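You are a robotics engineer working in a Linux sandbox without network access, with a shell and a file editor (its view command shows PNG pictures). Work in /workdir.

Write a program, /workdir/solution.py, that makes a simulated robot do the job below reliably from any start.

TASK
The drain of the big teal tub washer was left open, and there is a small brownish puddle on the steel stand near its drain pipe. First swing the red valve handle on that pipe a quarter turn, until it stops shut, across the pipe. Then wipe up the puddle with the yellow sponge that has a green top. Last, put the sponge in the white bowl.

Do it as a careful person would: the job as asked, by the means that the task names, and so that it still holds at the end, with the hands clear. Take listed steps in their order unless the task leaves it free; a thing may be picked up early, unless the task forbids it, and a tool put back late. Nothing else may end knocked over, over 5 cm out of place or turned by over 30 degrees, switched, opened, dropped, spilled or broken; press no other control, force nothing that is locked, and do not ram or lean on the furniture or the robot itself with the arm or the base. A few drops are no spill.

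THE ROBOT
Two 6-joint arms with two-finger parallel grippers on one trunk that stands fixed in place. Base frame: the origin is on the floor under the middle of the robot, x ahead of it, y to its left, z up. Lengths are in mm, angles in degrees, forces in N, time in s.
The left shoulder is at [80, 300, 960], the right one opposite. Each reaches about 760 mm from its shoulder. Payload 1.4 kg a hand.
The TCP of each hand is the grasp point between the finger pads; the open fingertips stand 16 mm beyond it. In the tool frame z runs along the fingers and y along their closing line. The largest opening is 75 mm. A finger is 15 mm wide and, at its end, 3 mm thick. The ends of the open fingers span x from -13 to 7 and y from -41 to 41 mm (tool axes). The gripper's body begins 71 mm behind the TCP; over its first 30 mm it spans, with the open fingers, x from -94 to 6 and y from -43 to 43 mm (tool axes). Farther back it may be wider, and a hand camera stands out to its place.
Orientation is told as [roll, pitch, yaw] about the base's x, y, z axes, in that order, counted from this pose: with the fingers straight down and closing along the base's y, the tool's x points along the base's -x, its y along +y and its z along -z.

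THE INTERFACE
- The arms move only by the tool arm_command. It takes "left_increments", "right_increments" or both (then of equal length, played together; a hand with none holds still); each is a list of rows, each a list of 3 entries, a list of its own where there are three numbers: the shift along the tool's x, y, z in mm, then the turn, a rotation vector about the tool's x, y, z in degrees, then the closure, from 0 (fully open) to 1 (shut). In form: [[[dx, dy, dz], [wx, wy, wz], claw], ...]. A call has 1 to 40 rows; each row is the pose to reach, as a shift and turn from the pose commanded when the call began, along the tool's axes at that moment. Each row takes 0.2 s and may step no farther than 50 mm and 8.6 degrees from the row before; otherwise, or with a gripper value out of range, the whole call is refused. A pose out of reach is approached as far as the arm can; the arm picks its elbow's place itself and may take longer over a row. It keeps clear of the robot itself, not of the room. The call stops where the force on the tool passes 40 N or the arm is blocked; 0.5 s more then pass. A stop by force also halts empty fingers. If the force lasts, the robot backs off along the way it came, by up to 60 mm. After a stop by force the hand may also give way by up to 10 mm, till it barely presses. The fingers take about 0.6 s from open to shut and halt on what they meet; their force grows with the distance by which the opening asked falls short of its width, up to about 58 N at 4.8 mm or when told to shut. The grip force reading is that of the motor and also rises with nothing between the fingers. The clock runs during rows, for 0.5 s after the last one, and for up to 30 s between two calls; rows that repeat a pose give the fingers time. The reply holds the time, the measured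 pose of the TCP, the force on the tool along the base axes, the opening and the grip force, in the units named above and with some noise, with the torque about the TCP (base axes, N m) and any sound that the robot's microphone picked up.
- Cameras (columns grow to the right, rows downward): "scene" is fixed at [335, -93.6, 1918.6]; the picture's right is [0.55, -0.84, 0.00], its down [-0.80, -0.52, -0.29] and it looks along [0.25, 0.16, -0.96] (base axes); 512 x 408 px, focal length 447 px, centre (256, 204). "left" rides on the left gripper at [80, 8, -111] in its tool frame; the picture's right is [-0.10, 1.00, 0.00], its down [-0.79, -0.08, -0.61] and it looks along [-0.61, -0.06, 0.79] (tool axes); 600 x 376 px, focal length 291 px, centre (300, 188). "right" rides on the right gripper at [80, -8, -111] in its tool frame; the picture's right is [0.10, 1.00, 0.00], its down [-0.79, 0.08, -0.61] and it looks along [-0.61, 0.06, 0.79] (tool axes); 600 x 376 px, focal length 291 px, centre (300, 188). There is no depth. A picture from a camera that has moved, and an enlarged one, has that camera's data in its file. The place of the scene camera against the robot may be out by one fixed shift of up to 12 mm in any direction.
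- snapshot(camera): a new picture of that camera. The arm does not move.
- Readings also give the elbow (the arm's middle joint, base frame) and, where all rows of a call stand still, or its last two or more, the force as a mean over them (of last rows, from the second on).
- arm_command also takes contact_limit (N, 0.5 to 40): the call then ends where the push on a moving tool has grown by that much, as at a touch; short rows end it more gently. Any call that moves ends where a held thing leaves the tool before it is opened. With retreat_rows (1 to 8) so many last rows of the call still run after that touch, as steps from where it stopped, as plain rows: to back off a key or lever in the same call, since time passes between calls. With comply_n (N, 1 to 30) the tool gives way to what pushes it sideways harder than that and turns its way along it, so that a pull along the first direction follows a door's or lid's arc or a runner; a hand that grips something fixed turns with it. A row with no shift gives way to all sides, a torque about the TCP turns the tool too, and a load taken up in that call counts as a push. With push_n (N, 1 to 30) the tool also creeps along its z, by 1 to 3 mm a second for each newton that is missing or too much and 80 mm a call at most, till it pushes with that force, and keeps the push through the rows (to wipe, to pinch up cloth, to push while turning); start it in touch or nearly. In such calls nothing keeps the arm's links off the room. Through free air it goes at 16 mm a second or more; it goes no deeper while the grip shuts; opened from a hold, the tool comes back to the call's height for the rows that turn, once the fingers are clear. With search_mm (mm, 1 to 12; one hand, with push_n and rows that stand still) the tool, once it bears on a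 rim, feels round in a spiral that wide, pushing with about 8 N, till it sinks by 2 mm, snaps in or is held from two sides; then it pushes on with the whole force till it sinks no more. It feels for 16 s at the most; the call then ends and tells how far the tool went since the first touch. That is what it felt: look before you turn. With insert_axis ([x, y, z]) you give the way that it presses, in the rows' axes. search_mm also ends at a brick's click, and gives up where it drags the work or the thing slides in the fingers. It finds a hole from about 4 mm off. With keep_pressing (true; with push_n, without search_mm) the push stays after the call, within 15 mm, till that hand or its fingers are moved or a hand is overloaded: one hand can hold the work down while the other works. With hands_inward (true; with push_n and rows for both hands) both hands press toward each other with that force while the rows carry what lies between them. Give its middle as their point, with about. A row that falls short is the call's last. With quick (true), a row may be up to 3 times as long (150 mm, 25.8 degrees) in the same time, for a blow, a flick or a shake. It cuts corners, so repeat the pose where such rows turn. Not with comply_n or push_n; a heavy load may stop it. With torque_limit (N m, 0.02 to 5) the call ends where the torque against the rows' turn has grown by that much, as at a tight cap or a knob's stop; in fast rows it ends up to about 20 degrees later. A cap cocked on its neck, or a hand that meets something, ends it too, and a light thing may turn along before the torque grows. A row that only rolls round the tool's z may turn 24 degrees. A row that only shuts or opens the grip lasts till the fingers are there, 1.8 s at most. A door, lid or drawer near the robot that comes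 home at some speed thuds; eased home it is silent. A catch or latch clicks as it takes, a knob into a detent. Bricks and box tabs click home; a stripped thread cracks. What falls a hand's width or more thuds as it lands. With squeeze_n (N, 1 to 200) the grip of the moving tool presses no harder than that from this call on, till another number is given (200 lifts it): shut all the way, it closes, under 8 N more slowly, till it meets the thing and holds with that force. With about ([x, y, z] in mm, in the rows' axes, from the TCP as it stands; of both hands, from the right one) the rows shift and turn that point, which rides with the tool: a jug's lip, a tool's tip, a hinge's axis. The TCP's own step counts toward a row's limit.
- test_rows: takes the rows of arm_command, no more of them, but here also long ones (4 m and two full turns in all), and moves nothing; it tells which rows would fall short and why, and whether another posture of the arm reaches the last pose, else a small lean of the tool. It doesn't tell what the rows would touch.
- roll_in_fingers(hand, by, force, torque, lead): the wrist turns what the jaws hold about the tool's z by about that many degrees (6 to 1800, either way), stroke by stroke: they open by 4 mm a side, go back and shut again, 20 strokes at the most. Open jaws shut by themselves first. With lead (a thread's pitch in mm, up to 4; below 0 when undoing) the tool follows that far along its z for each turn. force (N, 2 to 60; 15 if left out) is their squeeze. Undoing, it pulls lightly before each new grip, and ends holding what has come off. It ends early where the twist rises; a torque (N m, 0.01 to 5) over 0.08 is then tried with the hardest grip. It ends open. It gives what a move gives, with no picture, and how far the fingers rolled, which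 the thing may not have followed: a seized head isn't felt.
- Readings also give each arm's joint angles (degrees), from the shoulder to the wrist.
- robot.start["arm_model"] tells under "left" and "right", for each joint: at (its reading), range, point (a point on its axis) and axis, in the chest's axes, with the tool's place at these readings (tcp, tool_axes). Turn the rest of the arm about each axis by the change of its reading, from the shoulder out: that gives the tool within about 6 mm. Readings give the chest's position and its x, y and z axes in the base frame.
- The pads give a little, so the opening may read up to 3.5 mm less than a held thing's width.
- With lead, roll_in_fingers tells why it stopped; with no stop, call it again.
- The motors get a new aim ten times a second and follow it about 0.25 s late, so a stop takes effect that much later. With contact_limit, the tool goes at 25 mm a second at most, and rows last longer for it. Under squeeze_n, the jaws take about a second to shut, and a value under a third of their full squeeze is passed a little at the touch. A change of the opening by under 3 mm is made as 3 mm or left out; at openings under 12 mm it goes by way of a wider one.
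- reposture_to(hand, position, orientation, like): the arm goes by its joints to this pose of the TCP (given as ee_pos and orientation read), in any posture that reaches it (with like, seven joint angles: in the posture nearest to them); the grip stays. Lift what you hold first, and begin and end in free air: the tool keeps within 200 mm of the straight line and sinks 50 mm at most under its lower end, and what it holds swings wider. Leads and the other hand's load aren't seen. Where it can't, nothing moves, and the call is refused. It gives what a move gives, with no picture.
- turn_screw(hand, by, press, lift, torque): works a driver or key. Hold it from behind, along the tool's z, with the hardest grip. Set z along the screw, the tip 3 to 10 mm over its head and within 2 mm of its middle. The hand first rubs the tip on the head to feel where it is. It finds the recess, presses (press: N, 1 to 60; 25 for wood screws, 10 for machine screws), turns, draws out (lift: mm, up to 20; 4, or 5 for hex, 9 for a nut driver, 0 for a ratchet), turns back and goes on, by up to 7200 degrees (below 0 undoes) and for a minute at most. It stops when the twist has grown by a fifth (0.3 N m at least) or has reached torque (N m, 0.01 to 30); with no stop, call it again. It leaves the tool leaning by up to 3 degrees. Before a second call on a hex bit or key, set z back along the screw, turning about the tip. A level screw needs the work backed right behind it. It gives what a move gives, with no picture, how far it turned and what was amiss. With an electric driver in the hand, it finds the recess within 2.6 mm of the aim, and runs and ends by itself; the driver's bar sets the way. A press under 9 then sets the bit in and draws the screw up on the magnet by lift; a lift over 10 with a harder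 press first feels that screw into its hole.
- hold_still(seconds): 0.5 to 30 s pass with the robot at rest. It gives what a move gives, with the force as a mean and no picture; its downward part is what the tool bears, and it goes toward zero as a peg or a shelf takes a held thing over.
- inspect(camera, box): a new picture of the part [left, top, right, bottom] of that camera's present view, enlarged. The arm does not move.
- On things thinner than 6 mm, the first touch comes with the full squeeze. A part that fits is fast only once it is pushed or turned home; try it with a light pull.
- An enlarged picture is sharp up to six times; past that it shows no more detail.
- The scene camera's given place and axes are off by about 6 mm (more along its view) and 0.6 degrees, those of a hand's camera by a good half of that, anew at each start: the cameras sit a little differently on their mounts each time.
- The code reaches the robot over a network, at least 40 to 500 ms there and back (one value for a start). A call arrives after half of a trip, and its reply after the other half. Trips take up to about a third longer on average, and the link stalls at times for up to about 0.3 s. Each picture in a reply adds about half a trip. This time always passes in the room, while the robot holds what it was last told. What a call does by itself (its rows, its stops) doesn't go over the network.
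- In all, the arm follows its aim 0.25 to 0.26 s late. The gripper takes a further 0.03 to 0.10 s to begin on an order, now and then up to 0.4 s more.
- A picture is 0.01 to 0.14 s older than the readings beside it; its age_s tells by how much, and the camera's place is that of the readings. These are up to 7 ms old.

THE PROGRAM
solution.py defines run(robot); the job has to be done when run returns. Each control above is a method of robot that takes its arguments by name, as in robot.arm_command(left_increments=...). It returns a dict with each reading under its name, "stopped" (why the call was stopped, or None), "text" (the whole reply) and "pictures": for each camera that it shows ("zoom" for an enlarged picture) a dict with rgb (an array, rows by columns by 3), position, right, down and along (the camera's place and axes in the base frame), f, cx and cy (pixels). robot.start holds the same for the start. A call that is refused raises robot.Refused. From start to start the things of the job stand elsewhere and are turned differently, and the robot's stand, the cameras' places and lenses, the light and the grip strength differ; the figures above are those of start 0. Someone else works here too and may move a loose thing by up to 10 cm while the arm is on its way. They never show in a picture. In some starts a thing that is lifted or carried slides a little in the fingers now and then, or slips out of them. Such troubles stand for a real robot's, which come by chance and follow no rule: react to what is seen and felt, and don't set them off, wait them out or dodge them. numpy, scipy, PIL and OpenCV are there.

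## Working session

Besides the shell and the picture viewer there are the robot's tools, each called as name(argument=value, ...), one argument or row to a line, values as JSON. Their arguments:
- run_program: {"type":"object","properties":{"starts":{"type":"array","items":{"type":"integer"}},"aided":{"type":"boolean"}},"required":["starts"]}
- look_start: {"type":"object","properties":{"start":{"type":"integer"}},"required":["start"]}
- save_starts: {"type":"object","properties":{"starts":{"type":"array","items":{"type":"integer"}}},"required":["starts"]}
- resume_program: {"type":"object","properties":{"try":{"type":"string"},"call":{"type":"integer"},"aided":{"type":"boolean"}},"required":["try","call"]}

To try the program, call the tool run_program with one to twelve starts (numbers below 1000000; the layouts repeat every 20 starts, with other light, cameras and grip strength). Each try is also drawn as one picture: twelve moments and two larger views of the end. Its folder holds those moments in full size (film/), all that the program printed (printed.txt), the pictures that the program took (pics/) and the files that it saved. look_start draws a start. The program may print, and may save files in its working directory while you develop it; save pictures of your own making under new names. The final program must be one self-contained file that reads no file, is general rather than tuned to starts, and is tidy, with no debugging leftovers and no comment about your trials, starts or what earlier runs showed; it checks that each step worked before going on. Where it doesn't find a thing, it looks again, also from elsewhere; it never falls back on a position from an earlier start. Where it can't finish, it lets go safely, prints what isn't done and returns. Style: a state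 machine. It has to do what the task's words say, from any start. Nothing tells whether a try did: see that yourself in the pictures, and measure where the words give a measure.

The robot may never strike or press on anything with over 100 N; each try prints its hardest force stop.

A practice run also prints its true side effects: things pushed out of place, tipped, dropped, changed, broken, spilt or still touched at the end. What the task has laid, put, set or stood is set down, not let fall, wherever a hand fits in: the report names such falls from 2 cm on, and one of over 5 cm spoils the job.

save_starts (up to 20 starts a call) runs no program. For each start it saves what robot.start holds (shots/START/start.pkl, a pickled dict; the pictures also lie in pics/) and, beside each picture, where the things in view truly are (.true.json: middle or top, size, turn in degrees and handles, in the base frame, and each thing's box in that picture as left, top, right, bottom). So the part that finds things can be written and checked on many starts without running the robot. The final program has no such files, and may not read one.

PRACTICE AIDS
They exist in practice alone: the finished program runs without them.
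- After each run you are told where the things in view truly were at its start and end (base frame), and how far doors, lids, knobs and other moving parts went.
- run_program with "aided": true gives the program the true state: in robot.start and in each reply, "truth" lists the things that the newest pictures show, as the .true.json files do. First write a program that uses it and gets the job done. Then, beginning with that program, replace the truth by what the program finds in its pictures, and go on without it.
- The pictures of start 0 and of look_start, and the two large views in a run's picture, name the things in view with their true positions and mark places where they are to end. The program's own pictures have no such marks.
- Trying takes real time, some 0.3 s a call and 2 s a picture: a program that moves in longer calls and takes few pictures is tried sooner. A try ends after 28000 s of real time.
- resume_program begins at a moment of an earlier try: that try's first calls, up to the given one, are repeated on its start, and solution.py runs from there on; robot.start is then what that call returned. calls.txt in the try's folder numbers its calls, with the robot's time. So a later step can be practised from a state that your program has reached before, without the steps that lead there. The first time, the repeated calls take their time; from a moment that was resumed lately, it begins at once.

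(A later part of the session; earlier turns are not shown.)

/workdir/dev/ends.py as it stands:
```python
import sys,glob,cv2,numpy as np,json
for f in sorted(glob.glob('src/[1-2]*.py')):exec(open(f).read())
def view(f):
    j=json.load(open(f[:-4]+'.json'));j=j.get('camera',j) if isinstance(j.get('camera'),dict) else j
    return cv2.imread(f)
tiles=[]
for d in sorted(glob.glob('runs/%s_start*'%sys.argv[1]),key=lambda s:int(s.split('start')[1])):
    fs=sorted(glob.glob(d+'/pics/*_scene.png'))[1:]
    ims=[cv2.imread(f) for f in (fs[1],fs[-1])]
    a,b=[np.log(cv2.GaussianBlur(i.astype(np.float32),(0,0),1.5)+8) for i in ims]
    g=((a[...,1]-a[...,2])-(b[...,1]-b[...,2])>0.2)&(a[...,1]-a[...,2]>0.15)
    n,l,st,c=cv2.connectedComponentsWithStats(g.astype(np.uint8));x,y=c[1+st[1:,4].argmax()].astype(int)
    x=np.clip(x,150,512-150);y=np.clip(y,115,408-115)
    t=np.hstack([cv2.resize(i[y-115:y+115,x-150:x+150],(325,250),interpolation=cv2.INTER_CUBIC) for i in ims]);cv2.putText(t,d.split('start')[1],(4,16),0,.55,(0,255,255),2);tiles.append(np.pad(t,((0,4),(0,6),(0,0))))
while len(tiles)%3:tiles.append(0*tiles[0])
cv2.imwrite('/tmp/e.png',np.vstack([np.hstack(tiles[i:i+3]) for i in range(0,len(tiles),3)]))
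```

View /tmp/e.png

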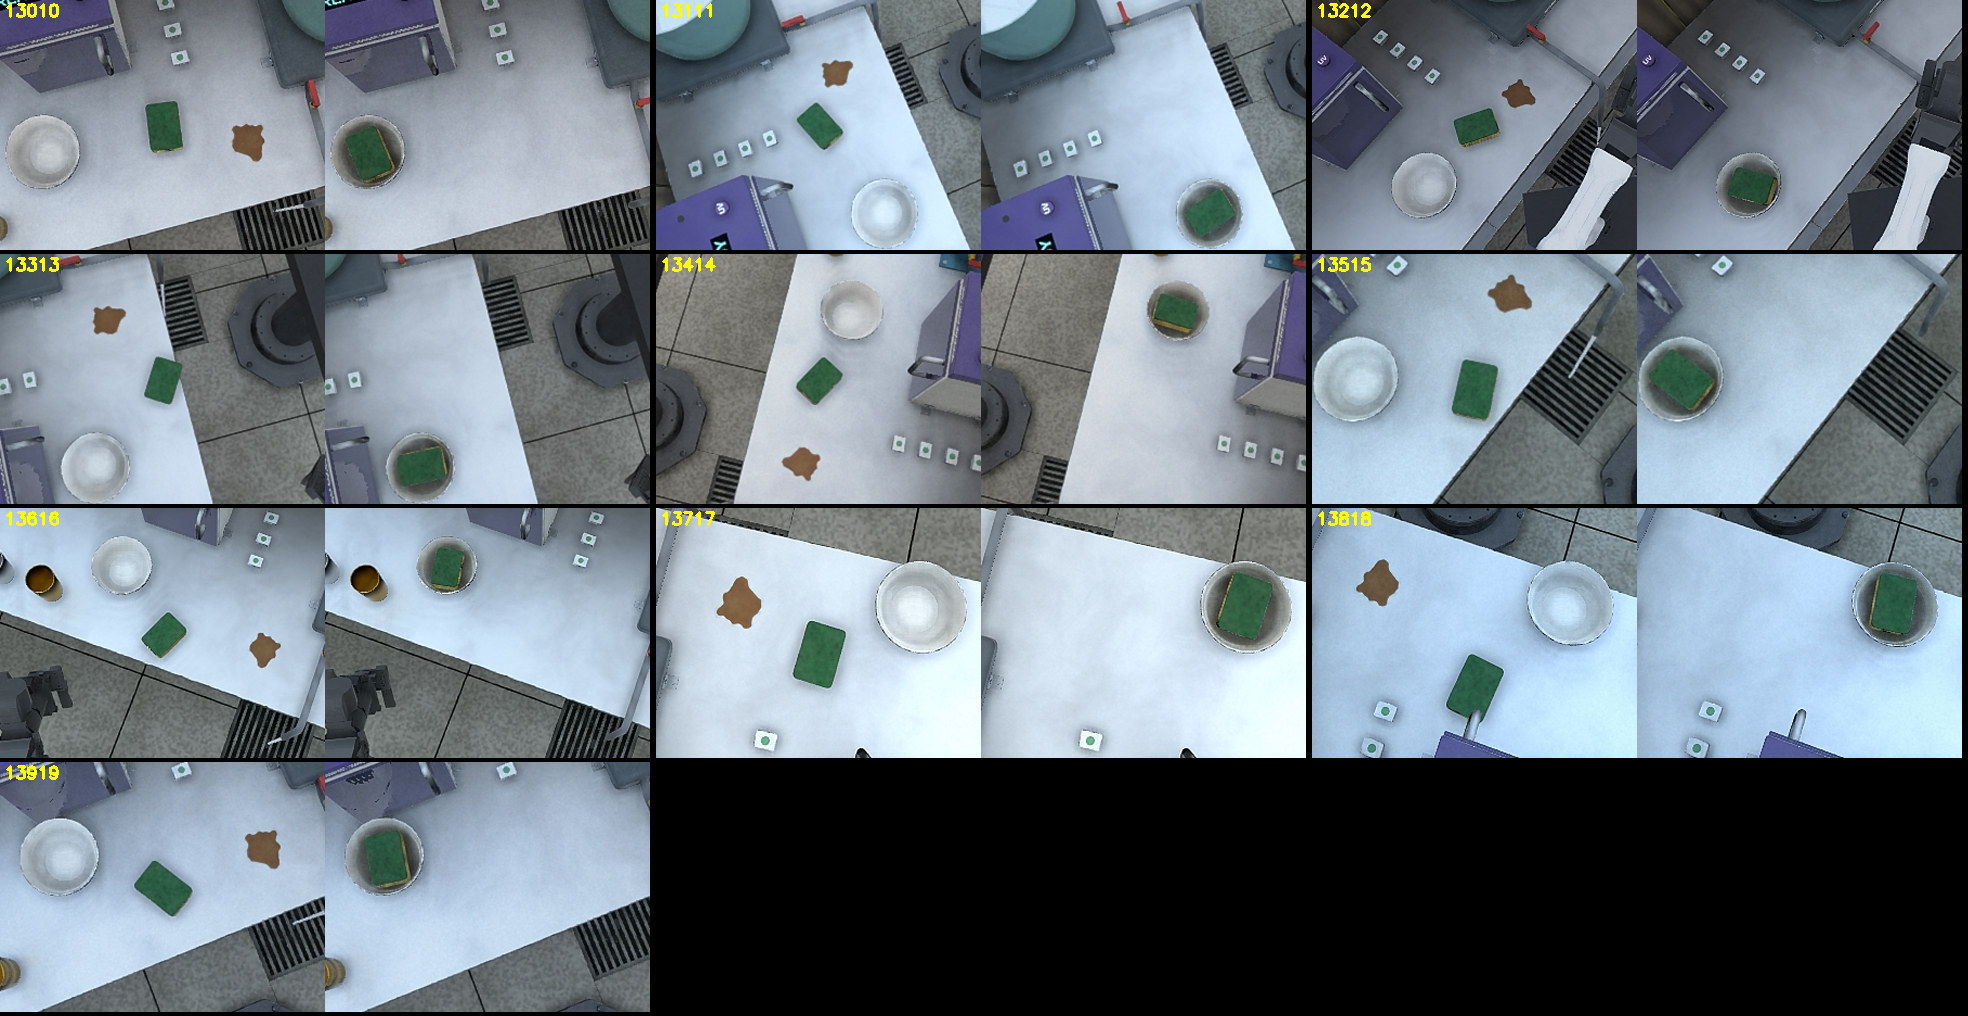

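run_program(
  starts=[14000,14101,14202,14303,14404,14505,14606,14707,14808,14909],
  aided=false,
)

```text
start 14000: the program ran to its end; ended at 168 s after 108 calls; force stops 0; side effects: none; picture: runs/051_start14000/film.png
truly, at the start (base frame, mm): washer drain valve middle [673.0, -180.0, 919.0], turned to 90.0 degrees (shut 0.0, open 90.0); sponge middle [529.0, 144.0, 878.0]; enamel bowl middle [687.0, 308.0, 890.0], turned -119.0 degrees; steel beaker middle [590.0, 500.0, 912.0], turned -180.0 degrees; blue flannel middle [633.0, -672.0, 865.0], its own corners [[533.0, -568.0, 865.0], [527.0, -765.0, 865.0], [726.0, -772.0, 865.0], [731.0, -575.0, 865.0]], 100% lying open
truly, at the end (base frame, mm): washer drain valve middle [660.0, -193.0, 919.0], turned to -0.0 degrees (shut 0.0, open 90.0); sponge middle [685.0, 309.0, 894.0]; enamel bowl middle [687.0, 308.0, 890.0], turned -119.0 degrees; steel beaker middle [590.0, 500.0, 912.0], turned -180.0 degrees; blue flannel middle [633.0, -672.0, 865.0], its own corners [[533.0, -568.0, 865.0], [527.0, -765.0, 865.0], [726.0, -772.0, 865.0], [731.0, -575.0, 865.0]], 100% lying open
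truly, parts that move: washer drain valve turns from 0 (shut) to 90 (open) degrees: 90 at the start, -0 to 90 on the way, -0 at the end; steriliser door turns from 0 (shut) to 105 (open) degrees: 0 at the start, 0 to 0 on the way, 0 at the end; washer lid turns from 0 (shut) to 92 (open) degrees: -0 at the start, -0 to -0 on the way, -0 at the end; washer crank turns from 0 (shut) to 360 (open) degrees: 0 at the start, 0 to 0 on the way, 0 at the end; backflush valve turns from 0 (shut) to 90 (open) degrees: -0 at the start, -0 to -0 on the way, -0 at the end; filter pump slides from 0 (shut) to 60 (open) mm: -0 at the start, -0 to -0 on the way, -0 at the end
All done.

start 14101: the program ran to its end; ended at 167 s after 97 calls; force stops 0; side effects: none; picture: runs/051_start14101/film.png
truly, at the start (base frame, mm): washer drain valve middle [455.0, -568.0, 919.0], turned to 90.0 degrees (shut 0.0, open 90.0); sponge middle [583.0, -314.0, 878.0]; enamel bowl middle [797.0, -261.0, 890.0], turned 105.0 degrees; blue flannel middle [78.0, -887.0, 865.0], its own corners [[81.0, -744.0, 865.0], [-62.0, -879.0, 865.0], [73.0, -1024.0, 865.0], [217.0, -888.0, 865.0]], 100% lying open; washer crank middle [353.0, -962.0, 955.0], turned to 0.0 degrees (shut 0.0, open 360.0); laundry token middle [290.0, -1039.0, 864.0], turned -135.0 degrees; washer lid middle [514.0, -797.0, 1139.0], turned to -0.0 degrees (shut 0.0, open 92.0)
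truly, at the end (base frame, mm): washer drain valve middle [436.0, -568.0, 919.0], turned to 0.0 degrees (shut 0.0, open 90.0); sponge middle [795.0, -256.0, 895.0]; enamel bowl middle [795.0, -259.0, 890.0], turned 102.0 degrees; washer lid middle [514.0, -797.0, 1139.0], turned to -0.0 degrees (shut 0.0, open 92.0)
truly, parts that move: washer drain valve turns from 0 (shut) to 90 (open) degrees: 90 at the start, -0 to 90 on the way, 0 at the end; washer crank turns from 0 (shut) to 360 (open) degrees: 0 at the start, 0 to 0 on the way, 0 at the end; washer lid turns from 0 (shut) to 92 (open) degrees: -0 at the start, -0 to -0 on the way, -0 at the end; steriliser door turns from 0 (shut) to 105 (open) degrees: 0 at the start, 0 to 0 on the way, 0 at the end; steriliser key slides from 0 (shut) to 3 (open) mm: -0 at the start, -0 to -0 on the way, -0 at the end; backflush valve turns from 0 (shut) to 90 (open) degrees: -0 at the start, -0 to -0 on the way, -0 at the end; filter pump slides from 0 (shut) to 60 (open) mm: -0 at the start, -0 to -0 on the way, -0 at the end
All done.

start 14202: the program ran to its end; ended at 153 s after 105 calls; force stops 0; side effects: none; picture: runs/051_start14202/film.png
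truly, at the start (base frame, mm): washer drain valve middle [673.0, -80.0, 919.0], turned to 90.0 degrees (shut 0.0, open 90.0); sponge middle [617.0, 246.0, 878.0]; enamel bowl middle [672.0, 446.0, 890.0], turned 149.0 degrees; steel beaker middle [590.0, 600.0, 912.0], turned -180.0 degrees; blue flannel middle [633.0, -572.0, 865.0], its own corners [[533.0, -468.0, 865.0], [527.0, -665.0, 865.0], [726.0, -672.0, 865.0], [731.0, -475.0, 865.0]], 100% lying open; steriliser door middle [834.0, 345.0, 987.0], turned to 0.0 degrees (shut 0.0, open 105.0)
truly, at the end (base frame, mm): washer drain valve middle [660.0, -93.0, 919.0], turned to -0.0 degrees (shut 0.0, open 90.0); sponge middle [672.0, 447.0, 894.0]; enamel bowl middle [672.0, 446.0, 890.0], turned 149.0 degrees; steel beaker middle [590.0, 600.0, 912.0], turned -180.0 degrees; blue flannel middle [633.0, -572.0, 865.0], its own corners [[533.0, -468.0, 865.0], [527.0, -665.0, 865.0], [726.0, -672.0, 865.0], [731.0, -475.0, 865.0]], 100% lying open; steel beaker middle [590.0, 730.0, 912.0], turned -90.0 degrees
truly, parts that move: washer drain valve turns from 0 (shut) to 90 (open) degrees: 90 at the start, -0 to 90 on the way, -0 at the end; steriliser door turns from 0 (shut) to 105 (open) degrees: 0 at the start, 0 to 0 on the way, 0 at the end; washer lid turns from 0 (shut) to 92 (open) degrees: -0 at the start, -0 to -0 on the way, -0 at the end; washer crank turns from 0 (shut) to 360 (open) degrees: 0 at the start, 0 to 0 on the way, 0 at the end; steriliser key slides from 0 (shut) to 3 (open) mm: -0 at the start, -0 to -0 on the way, -0 at the end; backflush valve turns from 0 (shut) to 90 (open) degrees: -0 at the start, -0 to -0 on the way, -0 at the end; filter pump slides from 0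 (shut) to 60 (open) mm: -0 at the start, -0 to -0 on the way, -0 at the end
All done.

start 14303: the program ran to its end; ended at 175 s after 103 calls; force stops 0; side effects: none; picture: runs/051_start14303/film.png
truly, at the start (base frame, mm): washer drain valve middle [723.0, -180.0, 919.0], turned to 90.0 degrees (shut 0.0, open 90.0); sponge middle [628.0, 84.0, 878.0]; enamel bowl middle [810.0, 204.0, 890.0], turned -89.0 degrees; steel beaker middle [640.0, 500.0, 912.0], turned -180.0 degrees
truly, at the end (base frame, mm): washer drain valve middle [710.0, -193.0, 919.0], turned to 0.6 degrees (shut 0.0, open 90.0); sponge middle [807.0, 204.0, 895.0]; enamel bowl middle [810.0, 204.0, 890.0], turned -89.0 degrees; steel beaker middle [640.0, 500.0, 912.0], turned -180.0 degrees
truly, parts that move: washer drain valve turns from 0 (shut) to 90 (open) degrees: 90 at the start, 0.6 to 90 on the way, 0.6 at the end; washer lid turns from 0 (shut) to 92 (open) degrees: -0 at the start, -0 to -0 on the way, -0 at the end; washer crank turns from 0 (shut) to 360 (open) degrees: 0 at the start, 0 to 0 on the way, 0 at the end; steriliser door turns from 0 (shut) to 105 (open) degrees: 0 at the start, 0 to 0 on the way, 0 at the end; steriliser key slides from 0 (shut) to 3 (open) mm: -0 at the start, -0 to -0 on the way, -0 at the end; backflush valve turns from 0 (shut) to 90 (open) degrees: -0 at the start, -0 to -0 on the way, -0 at the end; filter pump slides from 0 (shut) to 60 (open) mm: -0 at the start, -0 to -0 on the way, -0 at the end
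All done.

start 14404: the program ran to its end; ended at 220 s after 132 calls; force stops 0; side effects: none; picture: runs/051_start14404/film.png
truly, at the start (base frame, mm): washer drain valve middle [723.0, -80.0, 919.0], turned to 90.0 degrees (shut 0.0, open 90.0); sponge middle [584.0, 156.0, 878.0]; enamel bowl middle [790.0, 362.0, 890.0], turned 169.0 degrees; steel beaker middle [640.0, 600.0, 912.0], turned -180.0 degrees; blue flannel middle [683.0, -572.0, 865.0], its own corners [[583.0, -468.0, 865.0], [577.0, -665.0, 865.0], [776.0, -672.0, 865.0], [781.0, -475.0, 865.0]], 100% lying open
truly, at the end (base frame, mm): washer drain valve middle [710.0, -93.0, 919.0], turned to -0.0 degrees (shut 0.0, open 90.0); sponge middle [778.0, 363.0, 895.0]; enamel bowl middle [782.0, 363.0, 890.0], turned 157.0 degrees; steel beaker middle [640.0, 600.0, 912.0], turned -180.0 degrees; blue flannel middle [683.0, -572.0, 865.0], its own corners [[583.0, -468.0, 865.0], [577.0, -665.0, 865.0], [776.0, -672.0, 865.0], [781.0, -475.0, 865.0]], 100% lying open
truly, parts that move: washer drain valve turns from 0 (shut) to 90 (open) degrees: 90 at the start, -0 to 90 on the way, -0 at the end; washer lid turns from 0 (shut) to 92 (open) degrees: -0 at the start, -0 to -0 on the way, -0 at the end; washer crank turns from 0 (shut) to 360 (open) degrees: 0 at the start, 0 to 0 on the way, 0 at the end; steriliser door turns from 0 (shut) to 105 (open) degrees: 0 at the start, 0 to 0 on the way, 0 at the end; steriliser key slides from 0 (shut) to 3 (open) mm: -0 at the start, -0 to -0 on the way, -0 at the end; backflush valve turns from 0 (shut) to 90 (open) degrees: -0 at the start, -0 to -0 on the way, -0 at the end; filter pump slides from 0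 (shut) to 60 (open) mm: -0 at the start, -0 to -0 on the way, -0 at the end
All done.

start 14505: the program ran to its end; ended at 218 s after 134 calls; force stops 0; side effects: none; picture: runs/051_start14505/film.png
truly, at the start (base frame, mm): washer drain valve middle [723.0, -130.0, 919.0], turned to 90.0 degrees (shut 0.0, open 90.0); sponge middle [788.0, 101.0, 878.0]; enamel bowl middle [635.0, 188.0, 890.0], turned 104.0 degrees; steel beaker middle [640.0, 550.0, 912.0], turned -180.0 degrees; blue flannel middle [683.0, -622.0, 865.0], its own corners [[583.0, -518.0, 865.0], [577.0, -715.0, 865.0], [776.0, -722.0, 865.0], [781.0, -525.0, 865.0]], 100% lying open
truly, at the end (base frame, mm): washer drain valve middle [710.0, -143.0, 919.0], turned to -0.0 degrees (shut 0.0, open 90.0); sponge middle [631.0, 187.0, 896.0]; enamel bowl middle [636.0, 188.0, 890.0], turned 103.0 degrees; steel beaker middle [640.0, 550.0, 912.0], turned -180.0 degrees
truly, parts that move: washer drain valve turns from 0 (shut) to 90 (open) degrees: 90 at the start, -0 to 90 on the way, -0 at the end; washer lid turns from 0 (shut) to 92 (open) degrees: -0 at the start, -0 to -0 on the way, -0 at the end; washer crank turns from 0 (shut) to 360 (open) degrees: 0 at the start, 0 to 0 on the way, 0 at the end; steriliser door turns from 0 (shut) to 105 (open) degrees: 0 at the start, 0 to 0 on the way, 0 at the end; steriliser key slides from 0 (shut) to 3 (open) mm: -0 at the start, -0 to -0 on the way, -0 at the end; backflush valve turns from 0 (shut) to 90 (open) degrees: -0 at the start, -0 to -0 on the way, -0 at the end; filter pump slides from 0 (shut) to 60 (open) mm: -0 at the start, -0 to -0 on the way, -0 at the end
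All done.

start 14606: the program ran to its end; ended at 180 s after 104 calls; force stops 0; side effects: none; picture: runs/051_start14606/film.png
truly, at the start (base frame, mm): washer drain valve middle [568.0, 384.0, 919.0], turned to 90.0 degrees (shut 0.0, open 90.0); sponge middle [368.0, 545.0, 878.0]; enamel bowl middle [168.0, 730.0, 890.0], turned 24.0 degrees; steel beaker middle [28.0, 806.0, 912.0], turned -135.0 degrees; steriliser door middle [381.0, 798.0, 987.0], turned to 0.0 degrees (shut 0.0, open 105.0); washing tablet middle [516.0, 658.0, 869.0], turned -45.0 degrees; steel beaker middle [-64.0, 898.0, 912.0], turned -45.0 degrees; washing tablet middle [559.0, 700.0, 869.0], turned -45.0 degrees
truly, at the end (base frame, mm): washer drain valve middle [568.0, 366.0, 919.0], turned to -0.0 degrees (shut 0.0, open 90.0); sponge middle [166.0, 727.0, 895.0]; enamel bowl middle [168.0, 730.0, 890.0], turned 24.0 degrees; washing tablet middle [516.0, 658.0, 869.0], turned -45.0 degrees
truly, parts that move: washer drain valve turns from 0 (shut) to 90 (open) degrees: 90 at the start, -0 to 90 on the way, -0 at the end; steriliser door turns from 0 (shut) to 105 (open) degrees: 0 at the start, 0 to 0 on the way, 0 at the end; steriliser key slides from 0 (shut) to 3 (open) mm: -0 at the start, -0 to -0 on the way, -0 at the end; washer lid turns from 0 (shut) to 92 (open) degrees: -0 at the start, -0 to -0 on the way, -0 at the end; washer crank turns from 0 (shut) to 360 (open) degrees: 0 at the start, 0 to 0 on the way, 0 at the end; backflush valve turns from 0 (shut) to 90 (open) degrees: -0 at the start, -0 to -0 on the way, -0 at the end
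All done.

start 14707: the program ran to its end; ended at 211 s after 133 calls; force stops 0; side effects: none; picture: runs/051_start14707/film.png
truly, at the start (base frame, mm): washer drain valve middle [623.0, -180.0, 919.0], turned to 90.0 degrees (shut 0.0, open 90.0); sponge middle [643.0, 79.0, 878.0]; enamel bowl middle [645.0, 278.0, 890.0], turned 86.0 degrees; steel beaker middle [540.0, 500.0, 912.0], turned -180.0 degrees; steel beaker middle [540.0, 630.0, 912.0], turned -90.0 degrees; steriliser door middle [784.0, 245.0, 987.0], turned to 0.0 degrees (shut 0.0, open 105.0); blue flannel middle [583.0, -672.0, 865.0], its own corners [[483.0, -568.0, 865.0], [477.0, -765.0, 865.0], [676.0, -772.0, 865.0], [681.0, -575.0, 865.0]], 100% lying open
truly, at the end (base frame, mm): washer drain valve middle [610.0, -193.0, 919.0], turned to -0.0 degrees (shut 0.0, open 90.0); sponge middle [643.0, 276.0, 894.0]; enamel bowl middle [646.0, 278.0, 890.0], turned 86.0 degrees; steel beaker middle [540.0, 500.0, 912.0], turned -180.0 degrees; steel beaker middle [540.0, 630.0, 912.0], turned -90.0 degrees; blue flannel middle [583.0, -672.0, 865.0], its own corners [[483.0, -568.0, 865.0], [477.0, -765.0, 865.0], [676.0, -772.0, 865.0], [681.0, -575.0, 865.0]], 100% lying open
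truly, parts that move: washer drain valve turns from 0 (shut) to 90 (open) degrees: 90 at the start, -0 to 90 on the way, -0 at the end; steriliser door turns from 0 (shut) to 105 (open) degrees: 0 at the start, 0 to 0 on the way, 0 at the end; washer lid turns from 0 (shut) to 92 (open) degrees: -0 at the start, -0 to -0 on the way, -0 at the end; washer crank turns from 0 (shut) to 360 (open) degrees: 0 at the start, 0 to 0 on the way, 0 at the end; steriliser key slides from 0 (shut) to 3 (open) mm: -0 at the start, -0 to -0 on the way, -0 at the end; backflush valve turns from 0 (shut) to 90 (open) degrees: -0 at the start, -0 to -0 on the way, -0 at the end; filter pump slides from 0 (shut) to 60 (open) mm: -0 at the start, -0 to -0 on the way, -0 at the end
All done.

start 14808: the program ran to its end; ended at 177 s after 107 calls; force stops 0; side effects: none; picture: runs/051_start14808/film.png
truly, at the start (base frame, mm): washer drain valve middle [673.0, -130.0, 919.0], turned to 90.0 degrees (shut 0.0, open 90.0); sponge middle [601.0, 148.0, 878.0]; enamel bowl middle [641.0, 391.0, 890.0], turned -123.0 degrees; steel beaker middle [590.0, 550.0, 912.0], turned -180.0 degrees; blue flannel middle [633.0, -622.0, 865.0], its own corners [[533.0, -518.0, 865.0], [527.0, -715.0, 865.0], [726.0, -722.0, 865.0], [731.0, -525.0, 865.0]], 100% lying open; steel beaker middle [590.0, 680.0, 912.0], turned -90.0 degrees; steriliser door middle [834.0, 295.0, 987.0], turned to 0.0 degrees (shut 0.0, open 105.0)
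truly, at the end (base frame, mm): washer drain valve middle [660.0, -143.0, 919.0], turned to -0.0 degrees (shut 0.0, open 90.0); sponge middle [637.0, 389.0, 896.0]; enamel bowl middle [641.0, 391.0, 890.0], turned -123.0 degrees; steel beaker middle [590.0, 550.0, 912.0], turned -180.0 degrees; steel beaker middle [590.0, 680.0, 912.0], turned -90.0 degrees; blue flannel middle [633.0, -622.0, 865.0], its own corners [[533.0, -518.0, 865.0], [527.0, -715.0, 865.0], [726.0, -722.0, 865.0], [731.0, -525.0, 865.0]], 100% lying open
truly, parts that move: washer drain valve turns from 0 (shut) to 90 (open) degrees: 90 at the start, -0 to 90 on the way, -0 at the end; steriliser door turns from 0 (shut) to 105 (open) degrees: 0 at the start, 0 to 0 on the way, 0 at the end; washer lid turns from 0 (shut) to 92 (open) degrees: -0 at the start, -0 to -0 on the way, -0 at the end; washer crank turns from 0 (shut) to 360 (open) degrees: 0 at the start, 0 to 0 on the way, 0 at the end; steriliser key slides from 0 (shut) to 3 (open) mm: -0 at the start, -0 to -0 on the way, -0 at the end; backflush valve turns from 0 (shut) to 90 (open) degrees: -0 at the start, -0 to -0 on the way, -0 at the end; filter pump slides from 0 (shut) to 60 (open) mm: -0 at the start, -0 to -0 on the way, -0 at the end
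All done.

start 14909: the program ran to its end; ended at 252 s after 130 calls; force stops 0; side effects: none; picture: runs/051_start14909/film.png
truly, at the start (base frame, mm): washer drain valve middle [623.0, -130.0, 919.0], turned to 90.0 degrees (shut 0.0, open 90.0); sponge middle [680.0, 110.0, 878.0]; enamel bowl middle [628.0, 364.0, 890.0], turned 162.0 degrees; steel beaker middle [540.0, 550.0, 912.0], turned -180.0 degrees; blue flannel middle [583.0, -622.0, 865.0], its own corners [[483.0, -518.0, 865.0], [477.0, -715.0, 865.0], [676.0, -722.0, 865.0], [681.0, -525.0, 865.0]], 100% lying open; steriliser door middle [784.0, 295.0, 987.0], turned to 0.0 degrees (shut 0.0, open 105.0); steel beaker middle [540.0, 680.0, 912.0], turned -90.0 degrees; washing tablet middle [780.0, 100.0, 869.0], turned -90.0 degrees
truly, at the end (base frame, mm): washer drain valve middle [610.0, -143.0, 919.0], turned to -0.0 degrees (shut 0.0, open 90.0); sponge middle [624.0, 365.0, 896.0]; enamel bowl middle [628.0, 364.0, 890.0], turned 162.0 degrees; steel beaker middle [540.0, 550.0, 912.0], turned -180.0 degrees; blue flannel middle [583.0, -622.0, 865.0], its own corners [[483.0, -518.0, 865.0], [477.0, -715.0, 865.0], [676.0, -722.0, 865.0], [681.0, -525.0, 865.0]], 100% lying open; steel beaker middle [540.0, 680.0, 912.0], turned -90.0 degrees
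truly, parts that move: washer drain valve turns from 0 (shut) to 90 (open) degrees: 90 at the start, -0 to 90 on the way, -0 at the end; steriliser door turns from 0 (shut) to 105 (open) degrees: 0 at the start, 0 to 0 on the way, 0 at the end; washer lid turns from 0 (shut) to 92 (open) degrees: -0 at the start, -0 to -0 on the way, -0 at the end; washer crank turns from 0 (shut) to 360 (open) degrees: 0 at the start, 0 to 0 on the way, 0 at the end; steriliser key slides from 0 (shut) to 3 (open) mm: -0 at the start, -0 to -0 on the way, -0 at the end; backflush valve turns from 0 (shut) to 90 (open) degrees: -0 at the start, -0 to -0 on the way, -0 at the end; filter pump slides from 0 (shut) to 60 (open) mm: -0 at the start, -0 to -0 on the way, -0 at the end
All done.
```

```bash
cd /workdir && cmp solution.py final_v5.py && cmp solution.py runs/051_start14909/solution.py && echo same && python dev/ends.py 051; cat runs/05[01]_*/printed.txt | sort | uniq -c; grep -nE '#|"""' solution.py | grep -iE 'start [0-9]|trial|\btry\b|\bruns?\b|earlier|debug|tuned' | head
```

```text
same
     20 All done.
572:        # The patch may run on into its mirror image in the steel, and on one side into a yellowish background.
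954:    """Of these joint angles, the earlier ones preferred, those that hide the fewest spots from a camera."""
```

View /tmp/e.png

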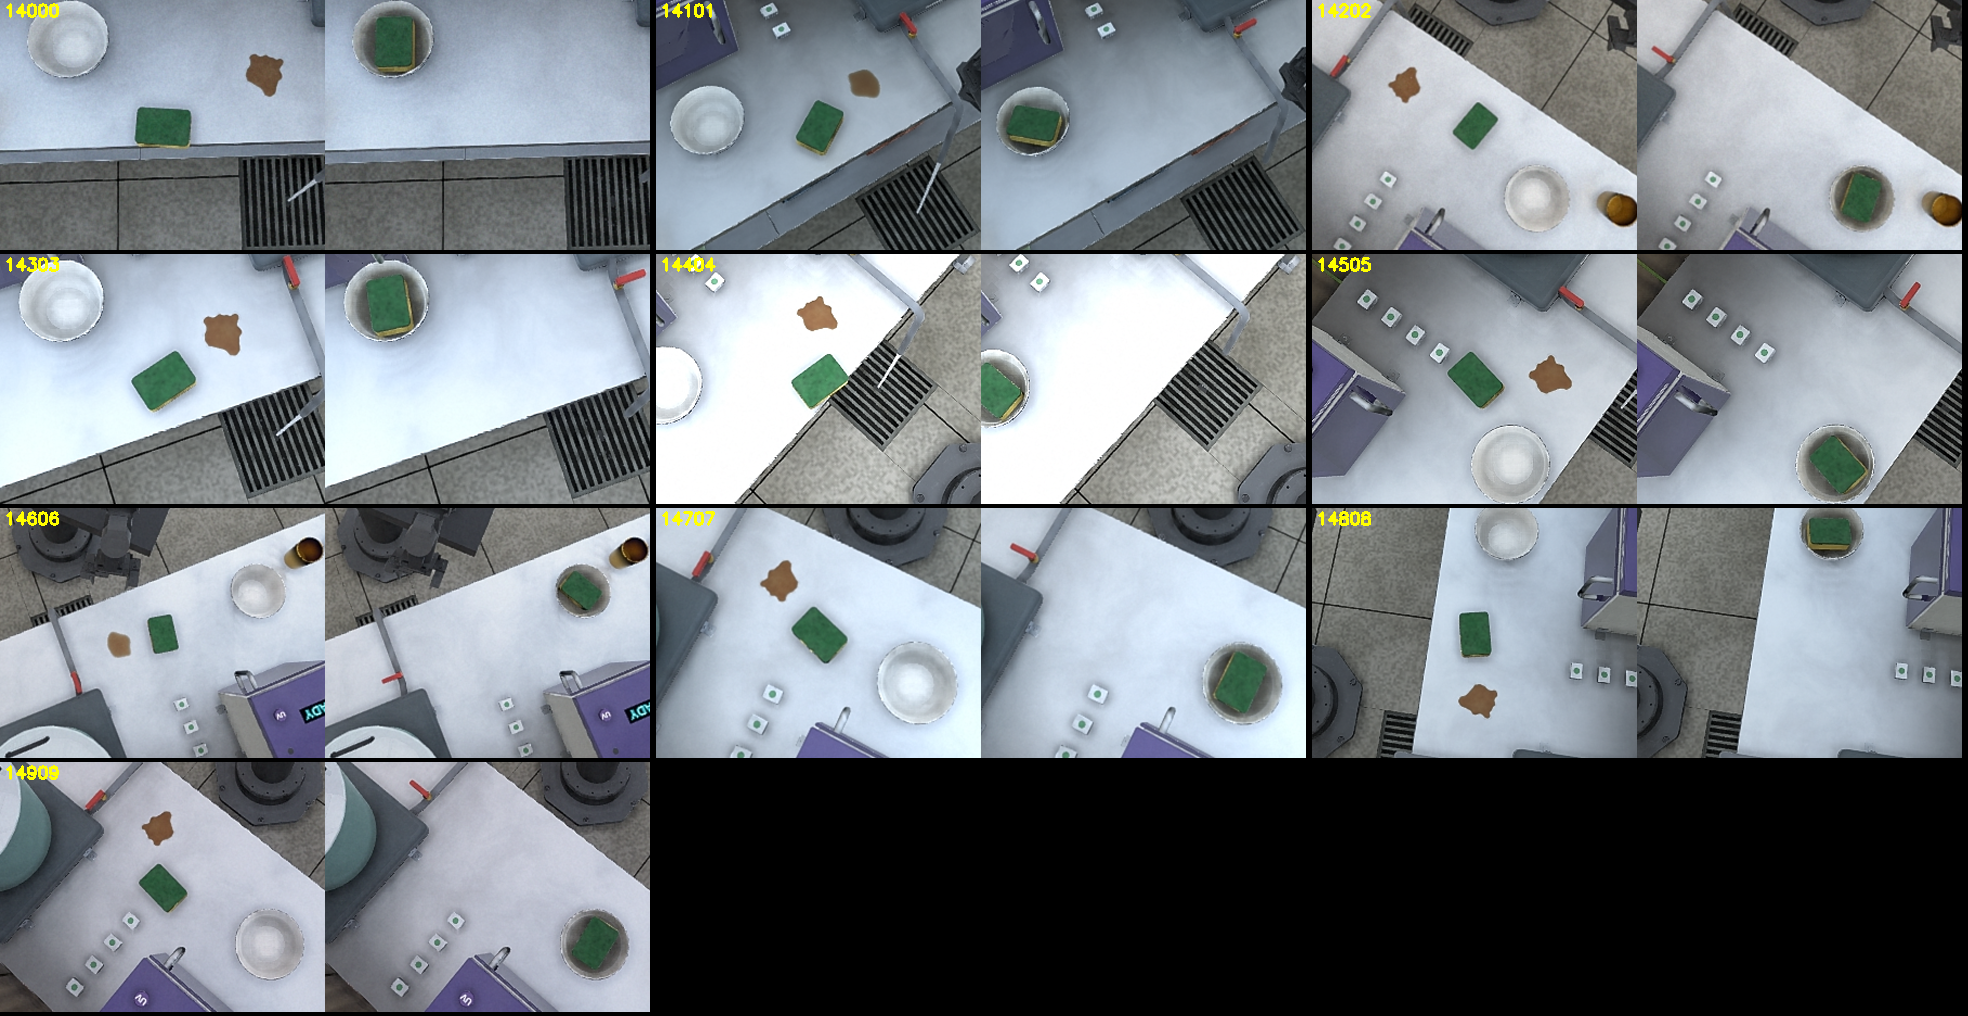

